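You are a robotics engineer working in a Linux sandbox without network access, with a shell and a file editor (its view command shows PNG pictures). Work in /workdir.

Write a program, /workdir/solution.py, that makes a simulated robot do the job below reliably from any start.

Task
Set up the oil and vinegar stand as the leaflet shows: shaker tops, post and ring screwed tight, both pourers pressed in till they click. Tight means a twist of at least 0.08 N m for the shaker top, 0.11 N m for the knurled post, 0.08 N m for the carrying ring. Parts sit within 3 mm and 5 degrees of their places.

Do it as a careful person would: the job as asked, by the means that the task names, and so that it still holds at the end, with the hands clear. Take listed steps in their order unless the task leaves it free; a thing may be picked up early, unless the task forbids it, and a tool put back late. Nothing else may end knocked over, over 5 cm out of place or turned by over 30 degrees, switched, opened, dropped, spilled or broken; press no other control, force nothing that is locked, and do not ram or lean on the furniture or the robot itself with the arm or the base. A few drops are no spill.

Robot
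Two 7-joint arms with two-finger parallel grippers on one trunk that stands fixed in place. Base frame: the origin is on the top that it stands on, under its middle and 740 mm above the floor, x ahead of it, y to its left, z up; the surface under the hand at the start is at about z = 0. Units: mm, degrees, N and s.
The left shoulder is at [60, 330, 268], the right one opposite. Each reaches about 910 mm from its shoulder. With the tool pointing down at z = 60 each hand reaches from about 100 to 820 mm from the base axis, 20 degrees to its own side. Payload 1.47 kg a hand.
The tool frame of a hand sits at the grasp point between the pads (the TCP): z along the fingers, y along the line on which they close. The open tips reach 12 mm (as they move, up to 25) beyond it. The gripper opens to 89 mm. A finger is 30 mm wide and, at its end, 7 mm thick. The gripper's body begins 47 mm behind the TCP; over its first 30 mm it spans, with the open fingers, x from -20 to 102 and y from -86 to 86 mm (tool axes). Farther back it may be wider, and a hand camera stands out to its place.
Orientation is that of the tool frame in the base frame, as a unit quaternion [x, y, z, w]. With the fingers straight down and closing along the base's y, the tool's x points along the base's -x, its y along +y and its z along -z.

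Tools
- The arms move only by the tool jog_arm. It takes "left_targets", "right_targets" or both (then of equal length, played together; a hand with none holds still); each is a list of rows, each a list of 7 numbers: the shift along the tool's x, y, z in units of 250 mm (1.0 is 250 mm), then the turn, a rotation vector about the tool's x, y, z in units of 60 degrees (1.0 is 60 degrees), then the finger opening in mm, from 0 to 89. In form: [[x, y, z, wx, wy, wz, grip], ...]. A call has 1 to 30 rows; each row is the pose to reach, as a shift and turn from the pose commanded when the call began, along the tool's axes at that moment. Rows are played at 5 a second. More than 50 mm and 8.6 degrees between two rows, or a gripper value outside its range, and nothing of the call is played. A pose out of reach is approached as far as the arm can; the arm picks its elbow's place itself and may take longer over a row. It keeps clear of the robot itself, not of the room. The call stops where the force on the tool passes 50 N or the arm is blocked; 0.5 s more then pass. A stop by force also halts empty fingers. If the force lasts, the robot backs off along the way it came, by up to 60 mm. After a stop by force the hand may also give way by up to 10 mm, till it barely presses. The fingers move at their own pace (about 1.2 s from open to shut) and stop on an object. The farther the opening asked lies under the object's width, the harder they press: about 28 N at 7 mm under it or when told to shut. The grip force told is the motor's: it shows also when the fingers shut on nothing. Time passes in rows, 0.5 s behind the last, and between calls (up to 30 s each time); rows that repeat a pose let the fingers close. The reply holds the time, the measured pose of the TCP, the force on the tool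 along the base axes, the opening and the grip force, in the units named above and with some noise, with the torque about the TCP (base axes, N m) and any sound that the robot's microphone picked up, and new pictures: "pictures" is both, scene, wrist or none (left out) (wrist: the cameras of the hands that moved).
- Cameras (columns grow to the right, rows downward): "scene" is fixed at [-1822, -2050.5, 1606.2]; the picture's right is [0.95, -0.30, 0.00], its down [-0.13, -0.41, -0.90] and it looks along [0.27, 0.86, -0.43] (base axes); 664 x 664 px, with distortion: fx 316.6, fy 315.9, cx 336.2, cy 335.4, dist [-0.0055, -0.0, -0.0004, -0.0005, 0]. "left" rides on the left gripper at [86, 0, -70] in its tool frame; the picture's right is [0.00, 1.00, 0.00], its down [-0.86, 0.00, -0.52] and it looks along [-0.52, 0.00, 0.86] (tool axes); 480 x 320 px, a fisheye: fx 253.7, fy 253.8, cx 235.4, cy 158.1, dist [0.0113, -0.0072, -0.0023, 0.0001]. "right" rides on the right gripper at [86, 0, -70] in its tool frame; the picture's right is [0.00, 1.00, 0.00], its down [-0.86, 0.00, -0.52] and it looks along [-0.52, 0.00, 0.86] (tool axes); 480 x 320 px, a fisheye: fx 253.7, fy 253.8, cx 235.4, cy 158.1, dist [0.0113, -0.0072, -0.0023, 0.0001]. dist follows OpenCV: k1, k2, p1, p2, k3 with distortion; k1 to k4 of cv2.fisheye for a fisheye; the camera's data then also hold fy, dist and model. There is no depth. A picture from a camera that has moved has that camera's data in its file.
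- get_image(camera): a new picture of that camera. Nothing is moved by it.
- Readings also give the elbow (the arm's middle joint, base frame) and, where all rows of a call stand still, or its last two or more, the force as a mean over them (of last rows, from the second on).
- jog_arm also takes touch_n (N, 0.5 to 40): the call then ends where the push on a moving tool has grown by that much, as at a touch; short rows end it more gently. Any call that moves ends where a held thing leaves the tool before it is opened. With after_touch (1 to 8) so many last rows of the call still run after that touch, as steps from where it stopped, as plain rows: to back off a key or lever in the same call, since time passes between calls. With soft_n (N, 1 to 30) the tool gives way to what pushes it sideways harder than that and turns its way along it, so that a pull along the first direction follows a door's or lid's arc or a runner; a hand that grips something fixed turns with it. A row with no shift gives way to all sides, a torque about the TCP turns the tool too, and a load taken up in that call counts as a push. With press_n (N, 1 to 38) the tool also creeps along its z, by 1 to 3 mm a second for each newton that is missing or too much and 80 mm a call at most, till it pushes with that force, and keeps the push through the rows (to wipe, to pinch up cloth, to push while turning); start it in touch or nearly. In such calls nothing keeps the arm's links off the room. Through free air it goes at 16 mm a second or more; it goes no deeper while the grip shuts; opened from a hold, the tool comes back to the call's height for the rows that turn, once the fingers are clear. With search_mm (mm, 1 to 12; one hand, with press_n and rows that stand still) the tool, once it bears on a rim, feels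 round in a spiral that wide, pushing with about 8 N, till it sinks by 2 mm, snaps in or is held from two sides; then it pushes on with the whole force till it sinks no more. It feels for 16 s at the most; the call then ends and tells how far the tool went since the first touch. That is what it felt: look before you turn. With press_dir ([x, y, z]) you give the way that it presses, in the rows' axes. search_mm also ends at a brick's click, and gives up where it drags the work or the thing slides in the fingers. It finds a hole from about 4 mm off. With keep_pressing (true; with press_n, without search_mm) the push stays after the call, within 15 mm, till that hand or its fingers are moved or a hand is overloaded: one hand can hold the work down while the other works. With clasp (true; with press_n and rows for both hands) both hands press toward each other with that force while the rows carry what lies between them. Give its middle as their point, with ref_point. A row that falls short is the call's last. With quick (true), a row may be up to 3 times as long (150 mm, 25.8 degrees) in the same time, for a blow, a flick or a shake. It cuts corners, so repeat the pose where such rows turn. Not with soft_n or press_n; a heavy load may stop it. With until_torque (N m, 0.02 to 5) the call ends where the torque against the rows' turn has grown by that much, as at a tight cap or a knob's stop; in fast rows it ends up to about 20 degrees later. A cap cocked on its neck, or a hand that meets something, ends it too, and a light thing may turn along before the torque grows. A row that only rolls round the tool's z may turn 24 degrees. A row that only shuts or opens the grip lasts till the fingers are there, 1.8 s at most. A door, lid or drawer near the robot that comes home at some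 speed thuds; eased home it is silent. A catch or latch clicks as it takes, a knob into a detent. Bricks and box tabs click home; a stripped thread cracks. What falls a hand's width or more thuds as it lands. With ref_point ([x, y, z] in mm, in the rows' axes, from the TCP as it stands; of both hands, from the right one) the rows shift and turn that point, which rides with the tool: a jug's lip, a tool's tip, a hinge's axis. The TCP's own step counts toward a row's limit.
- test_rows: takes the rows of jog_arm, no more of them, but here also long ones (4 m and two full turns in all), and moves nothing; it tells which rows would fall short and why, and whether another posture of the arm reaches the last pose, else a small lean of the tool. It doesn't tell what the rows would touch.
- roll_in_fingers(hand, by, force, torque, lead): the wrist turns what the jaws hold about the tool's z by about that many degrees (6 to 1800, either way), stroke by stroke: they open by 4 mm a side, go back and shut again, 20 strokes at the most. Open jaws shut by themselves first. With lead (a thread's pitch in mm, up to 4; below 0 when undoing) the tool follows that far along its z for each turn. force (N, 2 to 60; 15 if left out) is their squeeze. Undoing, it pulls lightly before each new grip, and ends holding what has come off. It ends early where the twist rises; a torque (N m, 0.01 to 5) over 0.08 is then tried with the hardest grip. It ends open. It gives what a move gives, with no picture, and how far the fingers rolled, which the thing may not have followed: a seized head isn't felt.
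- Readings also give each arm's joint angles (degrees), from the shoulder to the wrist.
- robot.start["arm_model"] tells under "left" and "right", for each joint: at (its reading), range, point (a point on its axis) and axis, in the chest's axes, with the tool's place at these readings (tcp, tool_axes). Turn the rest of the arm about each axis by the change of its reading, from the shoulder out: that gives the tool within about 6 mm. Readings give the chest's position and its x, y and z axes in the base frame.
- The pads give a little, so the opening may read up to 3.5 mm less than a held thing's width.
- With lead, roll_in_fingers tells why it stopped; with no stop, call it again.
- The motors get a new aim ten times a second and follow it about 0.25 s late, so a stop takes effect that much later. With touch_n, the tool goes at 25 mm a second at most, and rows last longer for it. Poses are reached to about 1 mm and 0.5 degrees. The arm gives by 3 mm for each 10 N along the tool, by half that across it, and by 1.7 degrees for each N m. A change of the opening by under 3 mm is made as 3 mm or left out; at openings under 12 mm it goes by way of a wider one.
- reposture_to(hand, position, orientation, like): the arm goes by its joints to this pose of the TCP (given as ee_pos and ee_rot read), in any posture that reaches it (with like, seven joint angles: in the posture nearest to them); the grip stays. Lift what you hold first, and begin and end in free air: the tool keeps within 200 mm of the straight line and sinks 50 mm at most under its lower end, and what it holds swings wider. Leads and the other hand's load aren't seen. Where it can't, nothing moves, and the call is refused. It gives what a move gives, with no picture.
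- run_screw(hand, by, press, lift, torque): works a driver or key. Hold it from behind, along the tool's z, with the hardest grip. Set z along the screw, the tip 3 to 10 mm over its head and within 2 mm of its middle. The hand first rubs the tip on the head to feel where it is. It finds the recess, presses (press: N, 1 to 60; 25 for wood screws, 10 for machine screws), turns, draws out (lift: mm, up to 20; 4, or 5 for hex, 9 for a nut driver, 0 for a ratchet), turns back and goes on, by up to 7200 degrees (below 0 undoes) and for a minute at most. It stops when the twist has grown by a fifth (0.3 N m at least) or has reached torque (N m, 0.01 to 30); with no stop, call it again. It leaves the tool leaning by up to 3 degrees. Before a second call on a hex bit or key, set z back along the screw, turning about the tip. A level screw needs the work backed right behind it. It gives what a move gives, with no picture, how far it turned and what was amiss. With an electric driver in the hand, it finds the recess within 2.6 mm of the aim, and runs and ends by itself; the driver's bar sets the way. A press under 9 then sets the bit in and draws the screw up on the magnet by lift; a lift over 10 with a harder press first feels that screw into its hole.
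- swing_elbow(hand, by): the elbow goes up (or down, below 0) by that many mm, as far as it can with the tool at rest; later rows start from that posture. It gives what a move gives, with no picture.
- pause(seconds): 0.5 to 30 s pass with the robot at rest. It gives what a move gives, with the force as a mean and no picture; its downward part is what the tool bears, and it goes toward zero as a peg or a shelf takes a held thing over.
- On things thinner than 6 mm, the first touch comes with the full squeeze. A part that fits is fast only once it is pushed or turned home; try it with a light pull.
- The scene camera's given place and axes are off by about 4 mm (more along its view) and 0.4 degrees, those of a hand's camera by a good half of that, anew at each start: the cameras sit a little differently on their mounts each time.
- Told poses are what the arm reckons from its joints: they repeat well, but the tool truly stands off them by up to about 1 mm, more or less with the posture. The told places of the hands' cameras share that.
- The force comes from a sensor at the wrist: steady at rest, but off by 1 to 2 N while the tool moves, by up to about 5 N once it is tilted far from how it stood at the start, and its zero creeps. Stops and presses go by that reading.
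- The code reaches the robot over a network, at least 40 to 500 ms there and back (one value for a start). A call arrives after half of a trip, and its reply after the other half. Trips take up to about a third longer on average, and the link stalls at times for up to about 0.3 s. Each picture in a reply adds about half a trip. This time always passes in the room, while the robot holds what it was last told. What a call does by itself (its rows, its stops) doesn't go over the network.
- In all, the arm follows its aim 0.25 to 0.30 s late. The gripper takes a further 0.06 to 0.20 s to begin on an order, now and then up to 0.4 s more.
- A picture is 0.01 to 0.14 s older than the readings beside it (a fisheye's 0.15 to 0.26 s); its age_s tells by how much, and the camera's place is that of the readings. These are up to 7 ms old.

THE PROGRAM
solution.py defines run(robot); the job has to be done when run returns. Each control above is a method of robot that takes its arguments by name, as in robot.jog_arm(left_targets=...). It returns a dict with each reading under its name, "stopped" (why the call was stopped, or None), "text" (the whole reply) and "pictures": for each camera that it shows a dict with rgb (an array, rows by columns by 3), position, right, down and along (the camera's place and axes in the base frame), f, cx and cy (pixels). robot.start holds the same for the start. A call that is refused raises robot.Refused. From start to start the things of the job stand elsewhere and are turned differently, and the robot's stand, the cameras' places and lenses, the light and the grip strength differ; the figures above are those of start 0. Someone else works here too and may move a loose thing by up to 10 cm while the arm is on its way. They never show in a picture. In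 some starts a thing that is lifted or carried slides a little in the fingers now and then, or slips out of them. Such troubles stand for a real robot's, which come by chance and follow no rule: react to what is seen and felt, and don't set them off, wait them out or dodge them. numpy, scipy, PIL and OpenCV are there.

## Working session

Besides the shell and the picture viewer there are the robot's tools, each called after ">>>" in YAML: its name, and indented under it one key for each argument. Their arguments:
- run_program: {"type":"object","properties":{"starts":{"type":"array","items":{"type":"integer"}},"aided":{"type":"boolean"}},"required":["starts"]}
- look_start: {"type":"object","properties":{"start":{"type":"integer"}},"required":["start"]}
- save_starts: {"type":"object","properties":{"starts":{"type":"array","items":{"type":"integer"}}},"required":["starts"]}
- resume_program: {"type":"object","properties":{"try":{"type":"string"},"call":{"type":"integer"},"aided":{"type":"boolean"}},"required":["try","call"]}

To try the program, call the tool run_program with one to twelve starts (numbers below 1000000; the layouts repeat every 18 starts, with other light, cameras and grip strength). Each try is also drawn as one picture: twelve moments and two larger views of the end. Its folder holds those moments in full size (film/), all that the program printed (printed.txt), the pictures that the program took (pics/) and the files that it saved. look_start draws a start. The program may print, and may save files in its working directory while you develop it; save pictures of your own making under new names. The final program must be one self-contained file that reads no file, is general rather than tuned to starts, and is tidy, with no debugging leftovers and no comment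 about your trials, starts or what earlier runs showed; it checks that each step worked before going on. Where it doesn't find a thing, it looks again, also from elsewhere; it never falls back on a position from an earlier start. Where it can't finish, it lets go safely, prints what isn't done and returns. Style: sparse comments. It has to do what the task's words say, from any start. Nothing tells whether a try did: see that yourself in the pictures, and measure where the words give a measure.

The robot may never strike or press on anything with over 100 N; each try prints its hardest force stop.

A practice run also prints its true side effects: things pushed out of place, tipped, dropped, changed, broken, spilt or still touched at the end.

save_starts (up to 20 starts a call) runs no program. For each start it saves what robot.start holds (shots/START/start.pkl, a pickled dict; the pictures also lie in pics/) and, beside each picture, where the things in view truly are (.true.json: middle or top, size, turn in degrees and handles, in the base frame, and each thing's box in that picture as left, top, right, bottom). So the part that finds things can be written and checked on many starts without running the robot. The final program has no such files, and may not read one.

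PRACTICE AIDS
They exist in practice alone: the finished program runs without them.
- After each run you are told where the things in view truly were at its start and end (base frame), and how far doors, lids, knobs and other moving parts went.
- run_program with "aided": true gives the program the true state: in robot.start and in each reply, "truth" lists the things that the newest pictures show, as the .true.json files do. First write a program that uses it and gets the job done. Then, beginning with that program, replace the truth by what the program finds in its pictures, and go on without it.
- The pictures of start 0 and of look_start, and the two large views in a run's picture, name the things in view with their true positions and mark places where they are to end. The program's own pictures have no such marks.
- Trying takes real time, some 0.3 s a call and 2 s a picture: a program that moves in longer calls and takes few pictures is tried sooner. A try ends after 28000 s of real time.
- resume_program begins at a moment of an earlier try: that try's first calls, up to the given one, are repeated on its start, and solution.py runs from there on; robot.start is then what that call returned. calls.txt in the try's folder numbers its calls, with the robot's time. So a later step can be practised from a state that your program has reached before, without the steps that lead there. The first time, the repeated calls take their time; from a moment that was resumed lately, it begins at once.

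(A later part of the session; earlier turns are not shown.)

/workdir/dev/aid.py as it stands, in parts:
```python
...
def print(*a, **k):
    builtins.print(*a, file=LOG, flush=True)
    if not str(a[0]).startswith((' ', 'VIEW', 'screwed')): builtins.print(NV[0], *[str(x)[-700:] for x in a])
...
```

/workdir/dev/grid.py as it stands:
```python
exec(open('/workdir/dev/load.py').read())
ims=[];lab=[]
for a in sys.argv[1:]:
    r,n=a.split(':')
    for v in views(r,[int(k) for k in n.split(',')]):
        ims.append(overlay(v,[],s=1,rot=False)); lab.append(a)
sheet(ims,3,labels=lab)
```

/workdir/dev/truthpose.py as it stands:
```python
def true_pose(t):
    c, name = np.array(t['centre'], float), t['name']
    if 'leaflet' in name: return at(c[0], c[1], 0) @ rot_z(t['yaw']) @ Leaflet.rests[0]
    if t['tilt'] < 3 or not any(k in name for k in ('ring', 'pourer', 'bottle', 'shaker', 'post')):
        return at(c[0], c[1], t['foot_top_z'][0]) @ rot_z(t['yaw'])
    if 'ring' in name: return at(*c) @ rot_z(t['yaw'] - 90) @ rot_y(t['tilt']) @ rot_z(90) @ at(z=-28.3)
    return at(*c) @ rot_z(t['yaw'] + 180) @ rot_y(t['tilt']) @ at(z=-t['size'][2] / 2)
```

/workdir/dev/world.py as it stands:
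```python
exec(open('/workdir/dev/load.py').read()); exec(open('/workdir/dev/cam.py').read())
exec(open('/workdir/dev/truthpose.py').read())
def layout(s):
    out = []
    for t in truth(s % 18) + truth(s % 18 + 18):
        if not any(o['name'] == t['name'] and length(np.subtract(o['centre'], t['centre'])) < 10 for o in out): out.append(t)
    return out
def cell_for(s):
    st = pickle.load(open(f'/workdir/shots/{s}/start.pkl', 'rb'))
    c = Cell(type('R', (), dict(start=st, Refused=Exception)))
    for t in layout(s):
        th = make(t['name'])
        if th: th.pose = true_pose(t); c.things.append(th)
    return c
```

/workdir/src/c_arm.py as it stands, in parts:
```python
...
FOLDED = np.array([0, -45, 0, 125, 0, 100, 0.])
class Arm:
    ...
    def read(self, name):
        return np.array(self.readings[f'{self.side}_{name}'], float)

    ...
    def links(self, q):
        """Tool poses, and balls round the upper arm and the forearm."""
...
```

>>> run_program:
  starts: [16,17,23,24,27,30]
  aided: true

```text
start 16: the program ran to its end; ended at 13 s after 7 calls; force stops 0; side effects: none; picture: runs/029_start16/film.png
truly, at the start (base frame, mm): salt shaker middle [804.0, -127.0, 29.0], turned 159.0 degrees; pepper shaker middle [750.0, -2.0, 29.0], turned -121.0 degrees; oil bottle middle [574.0, 184.0, 58.0], turned 34.0 degrees; vinegar bottle middle [631.0, -97.0, 58.0], turned -83.0 degrees; shaker top middle [506.0, 138.0, 9.0], turned 175.0 degrees; shaker top middle [285.0, -181.0, 9.0], turned -38.0 degrees; knurled post middle [269.0, -56.0, 75.0], turned -179.0 degrees; carrying ring middle [529.0, -140.0, 7.0], turned 77.0 degrees; pourer middle [252.0, 78.0, 11.0], turned -40.0 degrees; pourer middle [443.0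, -174.0, 11.0], turned -1.0 degrees; leaflet middle [559.0, -318.0, 133.0], turned 179.0 degrees; marble plinth middle [450.0, -5.0, 20.0], turned -180.0 degrees; fittings block middle [209.0, -57.0, 10.0], turned -179.0 degrees
truly, at the end (base frame, mm): salt shaker middle [804.0, -127.0, 29.0], turned 159.0 degrees; pepper shaker middle [750.0, -2.0, 29.0], turned -121.0 degrees; oil bottle middle [574.0, 184.0, 58.0], turned 34.0 degrees; vinegar bottle middle [631.0, -97.0, 58.0], turned -83.0 degrees; shaker top middle [506.0, 138.0, 9.0], turned 175.0 degrees; shaker top middle [285.0, -181.0, 9.0], turned -38.0 degrees; knurled post middle [269.0, -56.0, 75.0], turned -179.0 degrees; carrying ring middle [529.0, -140.0, 7.0], turned 77.0 degrees; pourer middle [252.0, 78.0, 11.0], turned -40.0 degrees; pourer middle [443.0, -174.0, 11.0], turned -1.0 degrees; leaflet middle [559.0, -318.0, 133.0], turned 179.0 degrees; marble plinth middle [450.0, -5.0, 20.0], turned -180.0 degrees; fittings block middle [209.0, -57.0, 10.0], turned -179.0 degrees
solution.py:184: RuntimeWarning: invalid value encountered in divide
  solids = self.hull[np.searchsorted(np.cumsum(shares) / shares.sum(), (i + .5) / n)]
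1  (most recent call last):
  File "solution.py", line 1483, in run
    try: _run(robot)
         ~~~~^^^^^^^
  File "solution.py", line 1488, in _run
    job = Job(robot); job.fold_arms(); job.attempt(job.sight.search); print('views', NV[0])
                      ~~~~~~~~~~~~~^^
  File "solution.py", line 1386, in fold_arms
    self.cell.travel(arm, FOLDED)
    ~~~~~~~~~~~~~~~~^^^^^^^^^^^^^
  File "solution.py", line 791, in travel
    arm.repose(stop)
    ~~~~~~~~~~^^^^^^
  File "solution.py", line 453, in repose
    raise Trouble(reply['stopped'] or f'the {self.load.name} slipped out')
<run_path>.Trouble: stopped (right hand): the arm was blocked; the commanded pose is now the measured one

1 cpu 0.28490665099999996

start 17: the program ran to its end; ended at 32 s after 22 calls; force stops 0; side effects: none; picture: runs/029_start17/film.png
truly, at the start (base frame, mm): salt shaker middle [143.0, -167.0, 29.0], turned -116.0 degrees; pepper shaker middle [358.0, 21.0, 29.0], turned -27.0 degrees; oil bottle middle [387.0, -48.0, 58.0], turned -53.0 degrees; vinegar bottle middle [126.0, 42.0, 58.0], turned 34.0 degrees; shaker top middle [544.0, -220.0, 9.0], turned -61.0 degrees; shaker top middle [451.0, -133.0, 9.0], turned 172.0 degrees; knurled post middle [438.0, -219.0, 75.0], turned -45.0 degrees; carrying ring middle [569.0, -425.0, 7.0], turned -87.0 degrees; pourer middle [314.0, -351.0, 11.0], turned -97.0 degrees; pourer middle [425.0, -392.0, 11.0], turned 118.0 degrees; fittings block middle [481.0, -262.0, 10.0], turned -45.0 degrees; leaflet middle [468.0, 128.0, 133.0], turned -48.0 degrees; marble plinth middle [286.0, -138.0, 20.0], turned -45.0 degrees; water glass middle [930.0, -230.0, 45.0], turned -20.0 degrees
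truly, at the end (base frame, mm): salt shaker middle [143.0, -167.0, 29.0], turned -116.0 degrees; pepper shaker middle [358.0, 21.0, 29.0], turned -27.0 degrees; oil bottle middle [387.0, -48.0, 58.0], turned -53.0 degrees; vinegar bottle middle [126.0, 42.0, 58.0], turned 34.0 degrees; shaker top middle [544.0, -220.0, 9.0], turned -61.0 degrees; shaker top middle [451.0, -133.0, 9.0], turned 172.0 degrees; knurled post middle [438.0, -219.0, 75.0], turned -45.0 degrees; carrying ring middle [569.0, -425.0, 7.0], turned -87.0 degrees; pourer middle [314.0, -351.0, 11.0], turned -97.0 degrees; pourer middle [425.0, -392.0, 11.0], turned 118.0 degrees; fittings block middle [481.0, -262.0, 10.0], turned -45.0 degrees; water glass middle [930.0, -230.0, 45.0], turned -20.0 degrees; marble plinth middle [286.0, -138.0, 20.0], turned -45.0 degrees; leaflet middle [468.0, 128.0, 133.0], turned -48.0 degrees
solution.py:184: RuntimeWarning: invalid value encountered in divide
  solids = self.hull[np.searchsorted(np.cumsum(shares) / shares.sum(), (i + .5) / n)]
5 views 5
5 cpu 5.057407944

start 23: the program ran to its end; ended at 42 s after 29 calls; force stops 0; side effects: none; picture: runs/029_start23/film.png
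truly, at the start (base frame, mm): salt shaker middle [232.0, -69.0, 29.0], turned 56.0 degrees; pepper shaker middle [184.0, 147.0, 29.0], turned -42.0 degrees; oil bottle middle [300.0, 33.0, 58.0], turned 63.0 degrees; vinegar bottle middle [164.0, -44.0, 58.0], turned 142.0 degrees; shaker top middle [504.0, -87.0, 9.0], turned 79.0 degrees; shaker top middle [315.0, -281.0, 9.0], turned -86.0 degrees; knurled post middle [546.0, -206.0, 75.0], turned -29.0 degrees; carrying ring middle [537.0, -409.0, 7.0], turned -136.0 degrees; pourer middle [449.0, -266.0, 11.0], turned -35.0 degrees; pourer middle [683.0, -408.0, 11.0], turned 81.0 degrees; fittings block middle [599.0, -235.0, 10.0], turned -29.0 degrees; leaflet middle [626.0, 13.0, 133.0], turned -44.0 degrees; marble plinth middle [357.0, -138.0, 20.0], turned -45.0 degrees
truly, at the end (base frame, mm): salt shaker middle [232.0, -69.0, 29.0], turned 56.0 degrees; pepper shaker middle [184.0, 147.0, 29.0], turned -42.0 degrees; oil bottle middle [300.0, 33.0, 58.0], turned 63.0 degrees; vinegar bottle middle [164.0, -44.0, 58.0], turned 142.0 degrees; shaker top middle [504.0, -87.0, 9.0], turned 79.0 degrees; shaker top middle [315.0, -281.0, 9.0], turned -86.0 degrees; knurled post middle [546.0, -206.0, 75.0], turned -29.0 degrees; carrying ring middle [537.0, -409.0, 7.0], turned -136.0 degrees; pourer middle [449.0, -266.0, 11.0], turned -35.0 degrees; pourer middle [683.0, -408.0, 11.0], turned 81.0 degrees; marble plinth middle [357.0, -138.0, 20.0], turned -45.0 degrees; leaflet middle [626.0, 13.0, 133.0], turned -44.0 degrees; fittings block middle [599.0, -235.0, 10.0], turned -29.0 degrees
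solution.py:184: RuntimeWarning: invalid value encountered in divide
  solids = self.hull[np.searchsorted(np.cumsum(shares) / shares.sum(), (i + .5) / n)]
7 views 7
7 cpu 7.470312745

start 24: the program ran to its end; ended at 46 s after 29 calls; force stops 0; side effects: none; picture: runs/029_start24/film.png
truly, at the start (base frame, mm): salt shaker middle [97.0, -135.0, 29.0], turned -69.0 degrees; pepper shaker middle [227.0, 134.0, 29.0], turned 38.0 degrees; oil bottle middle [145.0, 26.0, 58.0], turned 18.0 degrees; vinegar bottle middle [372.0, 33.0, 58.0], turned -17.0 degrees; shaker top middle [200.0, -208.0, 9.0], turned -53.0 degrees; shaker top middle [525.0, -121.0, 9.0], turned -27.0 degrees; knurled post middle [427.0, -236.0, 75.0], turned -44.0 degrees; carrying ring middle [371.0, -319.0, 7.0], turned 155.0 degrees; pourer middle [605.0, -236.0, 11.0], turned 30.0 degrees; pourer middle [670.0, -324.0, 11.0], turned 146.0 degrees; leaflet middle [497.0, 158.0, 133.0], turned -48.0 degrees; marble plinth middle [322.0, -102.0, 20.0], turned -45.0 degrees; fittings block middle [470.0, -278.0, 10.0], turned -44.0 degrees
truly, at the end (base frame, mm): salt shaker middle [97.0, -135.0, 29.0], turned -69.0 degrees; pepper shaker middle [227.0, 134.0, 29.0], turned 38.0 degrees; oil bottle middle [145.0, 26.0, 58.0], turned 18.0 degrees; vinegar bottle middle [372.0, 33.0, 58.0], turned -17.0 degrees; shaker top middle [200.0, -208.0, 9.0], turned -53.0 degrees; shaker top middle [525.0, -121.0, 9.0], turned -27.0 degrees; knurled post middle [427.0, -236.0, 75.0], turned -44.0 degrees; carrying ring middle [371.0, -319.0, 7.0], turned 155.0 degrees; pourer middle [605.0, -236.0, 11.0], turned 30.0 degrees; pourer middle [670.0, -324.0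, 11.0], turned 146.0 degrees; fittings block middle [470.0, -278.0, 10.0], turned -44.0 degrees; marble plinth middle [322.0, -102.0, 20.0], turned -45.0 degrees; leaflet middle [497.0, 158.0, 133.0], turned -48.0 degrees
solution.py:184: RuntimeWarning: invalid value encountered in divide
  solids = self.hull[np.searchsorted(np.cumsum(shares) / shares.sum(), (i + .5) / n)]
6 views 6
6 cpu 4.709149481

start 27: the program ran to its end; ended at 42 s after 30 calls; force stops 0; side effects: none; picture: runs/029_start27/film.png
truly, at the start (base frame, mm): salt shaker middle [285.0, 72.0, 29.0], turned -176.0 degrees; pepper shaker middle [263.0, -248.0, 29.0], turned -161.0 degrees; oil bottle middle [78.0, 80.0, 58.0], turned -126.0 degrees; vinegar bottle middle [439.0, -7.0, 58.0], turned 26.0 degrees; shaker top middle [185.0, -172.0, 9.0], turned -144.0 degrees; shaker top middle [481.0, -475.0, 9.0], turned 1.0 degrees; knurled post middle [509.0, -219.0, 75.0], turned -45.0 degrees; carrying ring middle [413.0, -378.0, 7.0], turned -17.0 degrees; pourer middle [673.0, -133.0, 11.0], turned -68.0 degrees; pourer middle [575.0, -449.0, 11.0], turned -42.0 degrees; fittings block middle [552.0, -262.0, 10.0], turned -45.0 degrees; marble plinth middle [357.0, -138.0, 20.0], turned -45.0 degrees; leaflet middle [532.0, 175.0, 133.0], turned -55.0 degrees
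truly, at the end (base frame, mm): salt shaker middle [285.0, 72.0, 29.0], turned -176.0 degrees; pepper shaker middle [263.0, -248.0, 29.0], turned -161.0 degrees; oil bottle middle [78.0, 80.0, 58.0], turned -126.0 degrees; vinegar bottle middle [439.0, -7.0, 58.0], turned 26.0 degrees; shaker top middle [185.0, -172.0, 9.0], turned -144.0 degrees; shaker top middle [481.0, -475.0, 9.0], turned 1.0 degrees; knurled post middle [509.0, -219.0, 75.0], turned -45.0 degrees; carrying ring middle [413.0, -378.0, 7.0], turned -17.0 degrees; pourer middle [673.0, -133.0, 11.0], turned -68.0 degrees; pourer middle [575.0, -449.0, 11.0], turned -42.0 degrees; fittings block middle [552.0, -262.0, 10.0], turned -45.0 degrees; marble plinth middle [357.0, -138.0, 20.0], turned -45.0 degrees; leaflet middle [532.0, 175.0, 133.0], turned -55.0 degrees
solution.py:184: RuntimeWarning: invalid value encountered in divide
  solids = self.hull[np.searchsorted(np.cumsum(shares) / shares.sum(), (i + .5) / n)]
8 views 8
8 cpu 7.9743792

start 30: the program ran to its end; ended at 46 s after 27 calls; force stops 0; side effects: none; picture: runs/029_start30/film.png
truly, at the start (base frame, mm): salt shaker middle [267.0, -314.0, 29.0], turned -101.0 degrees; pepper shaker middle [196.0, 253.0, 29.0], turned 16.0 degrees; oil bottle middle [166.0, -34.0, 58.0], turned -40.0 degrees; vinegar bottle middle [207.0, 113.0, 58.0], turned -10.0 degrees; shaker top middle [696.0, -230.0, 9.0], turned -12.0 degrees; shaker top middle [348.0, -350.0, 9.0], turned -36.0 degrees; knurled post middle [478.0, -174.0, 75.0], turned -47.0 degrees; carrying ring middle [446.0, -424.0, 7.0], turned 39.0 degrees; pourer middle [428.0, -241.0, 11.0], turned -156.0 degrees; pourer middle [514.0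, -83.0, 11.0], turned 105.0 degrees; leaflet middle [524.0, 125.0, 133.0], turned -47.0 degrees; fittings block middle [519.0, -218.0, 10.0], turned -47.0 degrees; marble plinth middle [322.0, -102.0, 20.0], turned -45.0 degrees
truly, at the end (base frame, mm): salt shaker middle [267.0, -314.0, 29.0], turned -101.0 degrees; pepper shaker middle [196.0, 253.0, 29.0], turned 16.0 degrees; oil bottle middle [166.0, -34.0, 58.0], turned -40.0 degrees; vinegar bottle middle [207.0, 113.0, 58.0], turned -10.0 degrees; shaker top middle [696.0, -230.0, 9.0], turned -12.0 degrees; shaker top middle [348.0, -350.0, 9.0], turned -36.0 degrees; knurled post middle [478.0, -174.0, 75.0], turned -47.0 degrees; carrying ring middle [446.0, -424.0, 7.0], turned 39.0 degrees; pourer middle [428.0, -241.0, 11.0], turned -156.0 degrees; pourer middle [514.0, -83.0, 11.0], turned 105.0 degrees; fittings block middle [519.0, -218.0, 10.0], turned -47.0 degrees; marble plinth middle [322.0, -102.0, 20.0], turned -45.0 degrees; leaflet middle [524.0, 125.0, 133.0], turned -47.0 degrees
solution.py:184: RuntimeWarning: invalid value encountered in divide
  solids = self.hull[np.searchsorted(np.cumsum(shares) / shares.sum(), (i + .5) / n)]
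2 BAD FIND shaker top [ 264.4 -314.2    8.5] truth [348.0, -350.0, 9.0] -36.0 0 err [-83.6  35.8  -0.5]
3 BAD FIND block [ 530.  -224.7   10. ] truth [519.0, -218.0, 10.0] -47.0 0 err [11.  -6.7  0. ]
7 views 7
7 cpu 7.113707853
```

```bash
cd /workdir && cat runs/029_start16/log.txt | cut -c1-250 | head -12; grep -h -e found -e VIEW runs/029_start30/log.txt | cut -c1-200; python - <<'E'
import pickle, numpy as np
for s in range(18):
    st = pickle.load(open(f'/workdir/shots/{s}/start.pkl','rb'))
    print(s, *[(np.round(st[h+'_ee_pos']).astype(int).tolist(), np.round(st[h+'_joint angles']).astype(int).tolist()) for h in ('left','right')])
E
```

```text
    cal 0.67 [ 0.7 -1.1 -0.9]
    cal 0.6 [-0.3 -2.2 -0.7]
  1 l jog1  [402.5 227.8 340. ] q [  40  -25  -18  121   -8   83 -156] w 88.8 F [ 0.1  0.4 -0.2] Tz 0.00  
  2 r jog2  [ 422.7 -187.7  339.8] q [  61  -21  -32  116  -11   82 -148] w 88.8 F [-0.1  0.   0.1] Tz -0.01  
  5 l rep  [351.9 292.6 377.1] q [ 20 -35  -9 123  -4  91 -78] w 88.8 F [ 0.2 -0.1  0. ] Tz -0.01  
  8 l rep  [290.1 330.1 401.9] q [  0 -45   0 125   0 100   0] w 88.8 F [-0.1  0.1 -0.1] Tz -0.01  
    cal 0.68 [ 0.6 -1.2 -0.9]
VIEW 1 fold_arms left cpu 0
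  13 r rep  [ 398.9 -238.2  361. ] q [  42  -26  -21  118   -7   86 -112] w 88.8 F [0.  0.2 0. ] Tz 0.00 stopped (right hand): the arm was blocked; the commanded pose is now the me {'the right forearm leant on something, up to 44 N': '', 'hardest pre
Traceback (most recent call last):
  File "solution.py", line 1483, in run
    try: _run(robot)
VIEW 1 fold_arms left cpu 0
VIEW 2 fold_arms right cpu 0
  found plinth [ 323.4 -101.5   20.1] 
  found oil bottle [167.1 -31.2  58. ] truth [166.0, -34.0, 58.0] -40.0 0 err [ 1.1  2.8 -0. ]
  found vinegar bottle [208.  112.3  58. ] truth [207.0, 113.0, 58.0] -10.0 0 err [ 1.  -0.7  0. ]
  found pepper shaker [197.7 253.   28.5] truth [196.0, 253.0, 29.0] 16.0 0 err [ 1.7 -0.  -0.5]
  found shaker top [ 264.4 -314.2    8.5] truth [348.0, -350.0, 9.0] -36.0 0 err [-83.6  35.8  -0.5]
VIEW 3 search right cpu 2
  found block [ 530.  -224.7   10. ] truth [519.0, -218.0, 10.0] -47.0 0 err [11.  -6.7  0. ]
  found shaker top [ 349.8 -348.5    8.5] truth [348.0, -350.0, 9.0] -36.0 0 err [ 1.8  1.5 -0.5]
VIEW 4 search right cpu 4
  found salt shaker [ 268.6 -312.4   28.5] truth [267.0, -314.0, 29.0] -101.0 0 err [ 1.6  1.6 -0.5]
  found knurled post [ 479.5 -172.6   74.7] truth [478.0, -174.0, 75.0] -47.0 0 err [ 1.5  1.4 -0.3]
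  found carrying ring [ 448.1 -423.6    6.7] truth [446.0, -424.0, 7.0] 39.0 98 err [ 2.1  0.4 -0.3]
  found pourer [ 428.  -240.5   11. ] truth [428.0, -241.0, 11.0] -156.0 90 err [ 0.   0.5 -0. ]
  found pourer [515.  -81.2  11. ] truth [514.0, -83.0, 11.0] 105.0 90 err [1.  1.8 0. ]
VIEW 5 search right cpu 5
VIEW 6 search right cpu 6
VIEW 7 search right cpu 7
  found leaflet [538.8 140.2 102.5] truth [524.0, 125.0, 133.0] -47.0 0 err [ 14.8  15.2 -30.5]
0 ([524, 51, 346], [9, 14, 26, 81, -6, 86, -145]) ([258, -678, 307], [-105, -20, 38, 119, 12, 77, 108])
1 ([385, 72, 325], [43, -12, -4, 114, -1, 78, -141]) ([445, -266, 324], [86, -40, -55, 117, -32, 89, -141])
2 ([434, 162, 296], [40, -14, -14, 120, -3, 74, -153]) ([356, -161, 349], [47, -27, -13, 122, -6, 85, -144])
3 ([377, 106, 311], [45, -18, -8, 121, -3, 76, -142]) ([405, -223, 312], [78, -36, -45, 124, -25, 84, -138])
4 ([460, 51, 258], [25, 2, 10, 109, 0, 69, -144]) ([376, -322, 337], [77, -56, -44, 125, -36, 100, -138])
5 ([389, 44, 331], [33, -8, 7, 109, 1, 79, -140]) ([423, -426, 326], [-55, -25, 32, 121, 13, 81, 153])
6 ([462, 17, 350], [27, 7, 12, 89, -1, 84, -141]) ([371, -506, 352], [-59, -26, 22, 119, 10, 85, 141])
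7 ([463, 12, 292], [26, 7, 13, 98, -2, 75, -140]) ([550, -330, 293], [104, -34, -84, 102, -34, 84, -154])
8 ([429, 172, 274], [50, -16, -24, 124, -7, 70, -151]) ([451, -256, 263], [89, -41, -62, 124, -36, 80, -138])
9 ([459, 60, 259], [25, 1, 9, 110, 0, 68, -146]) ([382, -261, 300], [62, -39, -37, 131, -23, 82, -145])
10 ([463, 1, 280], [27, 8, 13, 98, -2, 73, -139]) ([468, -439, 288], [-64, -16, 44, 118, 11, 73, 156])
11 ([462, 33, 244], [24, 5, 13, 108, -1, 66, -142]) ([366, -389, 322], [-49, -38, 27, 131, 16, 85, 151])
12 ([462, -38, 222], [35, 15, 8, 100, -2, 66, -136]) ([403, -512, 266], [-67, -21, 34, 128, 12, 70, 141])
13 ([463, 6, 319], [24, 8, 16, 93, -2, 80, -140]) ([665, -330, 216], [-33, 35, 47, 82, -26, 74, -165])
14 ([462, -23, 284], [33, 11, 9, 94, -2, 75, -138]) ([386, -512, 283], [-64, -24, 29, 128, 12, 74, 140])
15 ([461, 38, 254], [27, 4, 9, 108, -1, 68, -144]) ([470, -442, 283], [-64, -15, 44, 119, 11, 72, 156])
16 ([403, 228, 330], [40, -25, -19, 123, -8, 81, -156]) ([423, -188, 290], [61, -21, -34, 124, -12, 74, -148])
17 ([387, -58, 305], [49, 6, 1, 98, 0, 77, -130]) ([550, -330, 216], [105, -40, -88, 111, -42, 75, -150])
```

View /workdir/runs/029_start16/film.png

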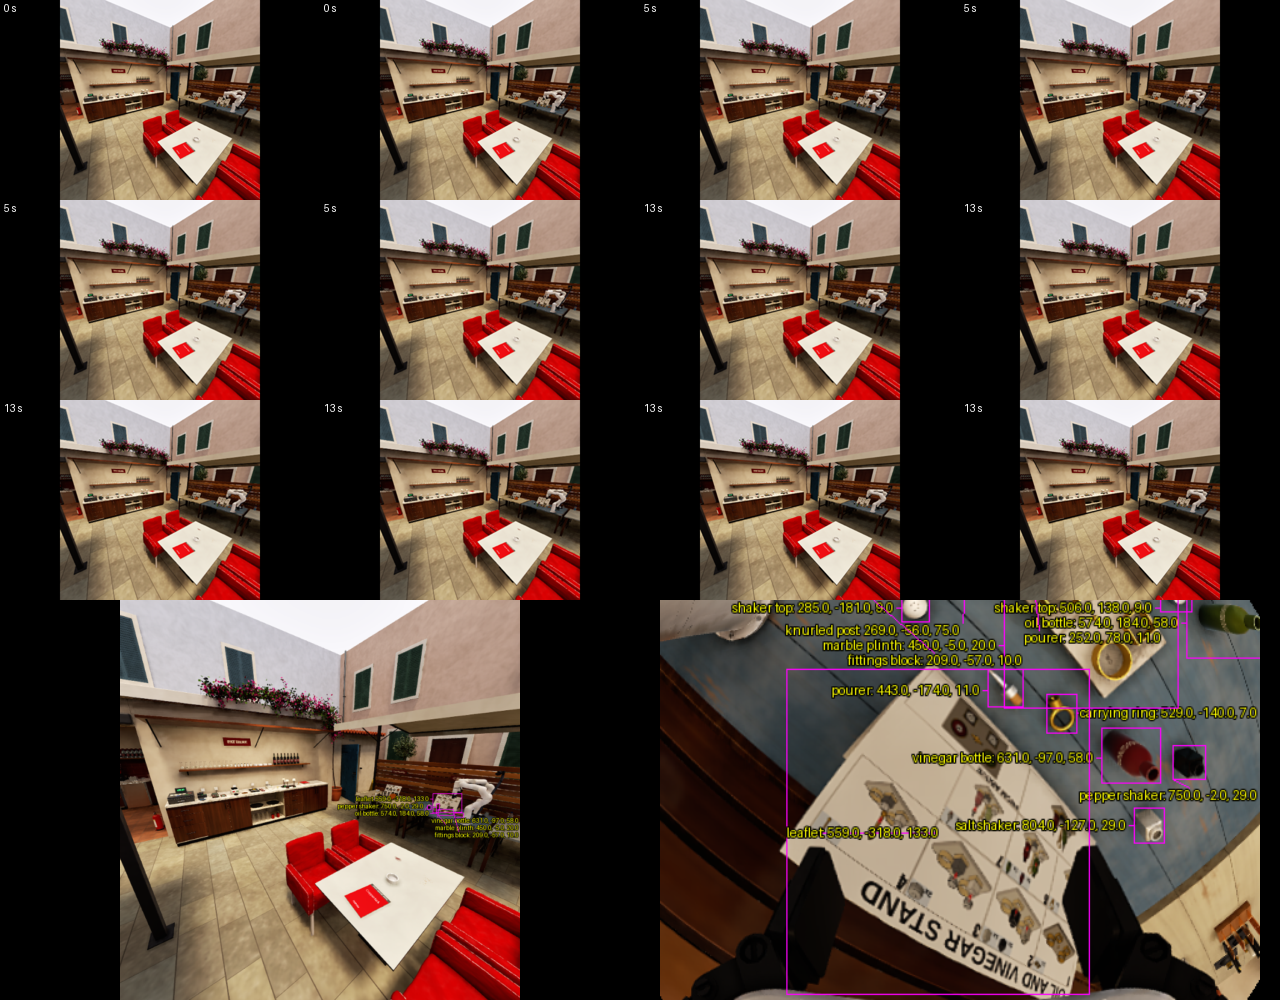

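```bash
cd /workdir && grep "leant" runs/029_start16/log.txt | cut -c150-700; cat > dev/t8.py <<'E'
exec(open('/workdir/dev/world.py').read())
c = cell_for(16); a = c.arms[1]
for q in ([61,-21,-32,116,-11,82,-148],[42,-26,-21,118,-7,86,-112], FOLDED):
    T, C, r = a.links(np.array([q], float)); print(np.c_[C[0], r].round().tolist())
for s in range(18):
    t = [t for t in layout(s) if 'plinth' in t['name']][0]; print(s, t['centre'], t['yaw'])
E
python dev/t8.py; python dev/grid.py 029_start16:1 024_start2:1,2,4,5,6; grep -h " r " runs/024_start2/printed.txt | head -5 | cut -c1-150
```

```text
he commanded pose is now the me {'the right forearm leant on something, up to 44 N': '', 'hardest press of base, trunk or arm so far': '44 N', 'stops so far': 1}
[[357.0, -225.0, 586.0, 55.0], [300.0, -261.0, 596.0, 48.0], [243.0, -297.0, 605.0, 48.0], [185.0, -333.0, 614.0, 50.0], [128.0, -370.0, 624.0, 50.0], [70.0, -406.0, 633.0, 50.0], [54.0, -399.0, 558.0, 68.0], [9.0, -422.0, 542.0, 62.0], [35.0, -376.0, 405.0, 68.0], [389.0, -204.0, 587.0, 52.0]]
[[333.0, -273.0, 609.0, 55.0], [270.0, -300.0, 613.0, 48.0], [207.0, -328.0, 617.0, 48.0], [145.0, -355.0, 621.0, 50.0], [82.0, -382.0, 625.0, 50.0], [19.0, -410.0, 629.0, 50.0], [10.0, -400.0, 553.0, 68.0], [-35.0, -416.0, 531.0, 62.0], [12.0, -373.0, 400.0, 68.0], [367.0, -258.0, 609.0, 52.0]]
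[[214.0, -330.0, 648.0, 55.0], [146.0, -330.0, 636.0, 48.0], [79.0, -330.0, 624.0, 48.0], [12.0, -330.0, 613.0, 50.0], [-56.0, -330.0, 601.0, 50.0], [-123.0, -330.0, 589.0, 50.0], [-110.0, -330.0, 512.0, 68.0], [-147.0, -330.0, 475.0, 62.0], [-43.0, -330.0, 372.0, 68.0], [252.0, -330.0, 648.0, 52.0]]
0 [305.0, -50.0, 20.0] -90.0
1 [322.0, -102.0, 20.0] -45.0
2 [450.0, -5.0, 20.0] -180.0
3 [305.0, 50.0, 20.0] -90.0
4 [251.0, -102.0, 20.0] -45.0
5 [357.0, -138.0, 20.0] -45.0
6 [322.0, -103.0, 20.0] -45.0
7 [251.0, -32.0, 20.0] -45.0
8 [251.0, -32.0, 20.0] -45.0
9 [357.0, -138.0, 20.0] -45.0
10 [305.0, -50.0, 20.0] -90.0
11 [251.0, -32.0, 20.0] -45.0
12 [322.0, -102.0, 20.0] -45.0
13 [216.0, -67.0, 20.0] -45.0
14 [392.0, -173.0, 20.0] -45.0
15 [251.0, -32.0, 20.0] -45.0
16 [450.0, -5.0, 20.0] -180.0
17 [286.0, -138.0, 20.0] -45.0
  2 r jog1  [ 356.3 -161.4  348.7] q [  47  -27  -13  122   -6   85 -144] w 88.8 F [-0.2 -0.1  0.2] Tz 0.00  
  14 r rep  [ 289.5 -329.9  401.4] q [ -1 -45   0 125   0 100   0] w 88.8 F [0.2 0.2 0. ] Tz 0.00  
  17 r jog1  [ 289.6 -329.8  401.4] q [  0 -45   0 125   0 100   0] w 88.8 F [0.  0.3 0. ] Tz 0.01  
  19 r rep  [ 389.5 -179.4  407.4] q [ 24 -19   0 106   0  94   6] w 88.8 F [-0.1  0.1 -0.1] Tz 0.00  
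  21 r rep  [382.8  51.6 349.9] q [49  7  1 87  0 88 13] w 88.8 F [-0.4 -0.2 -0.5] Tz 0.00  
```

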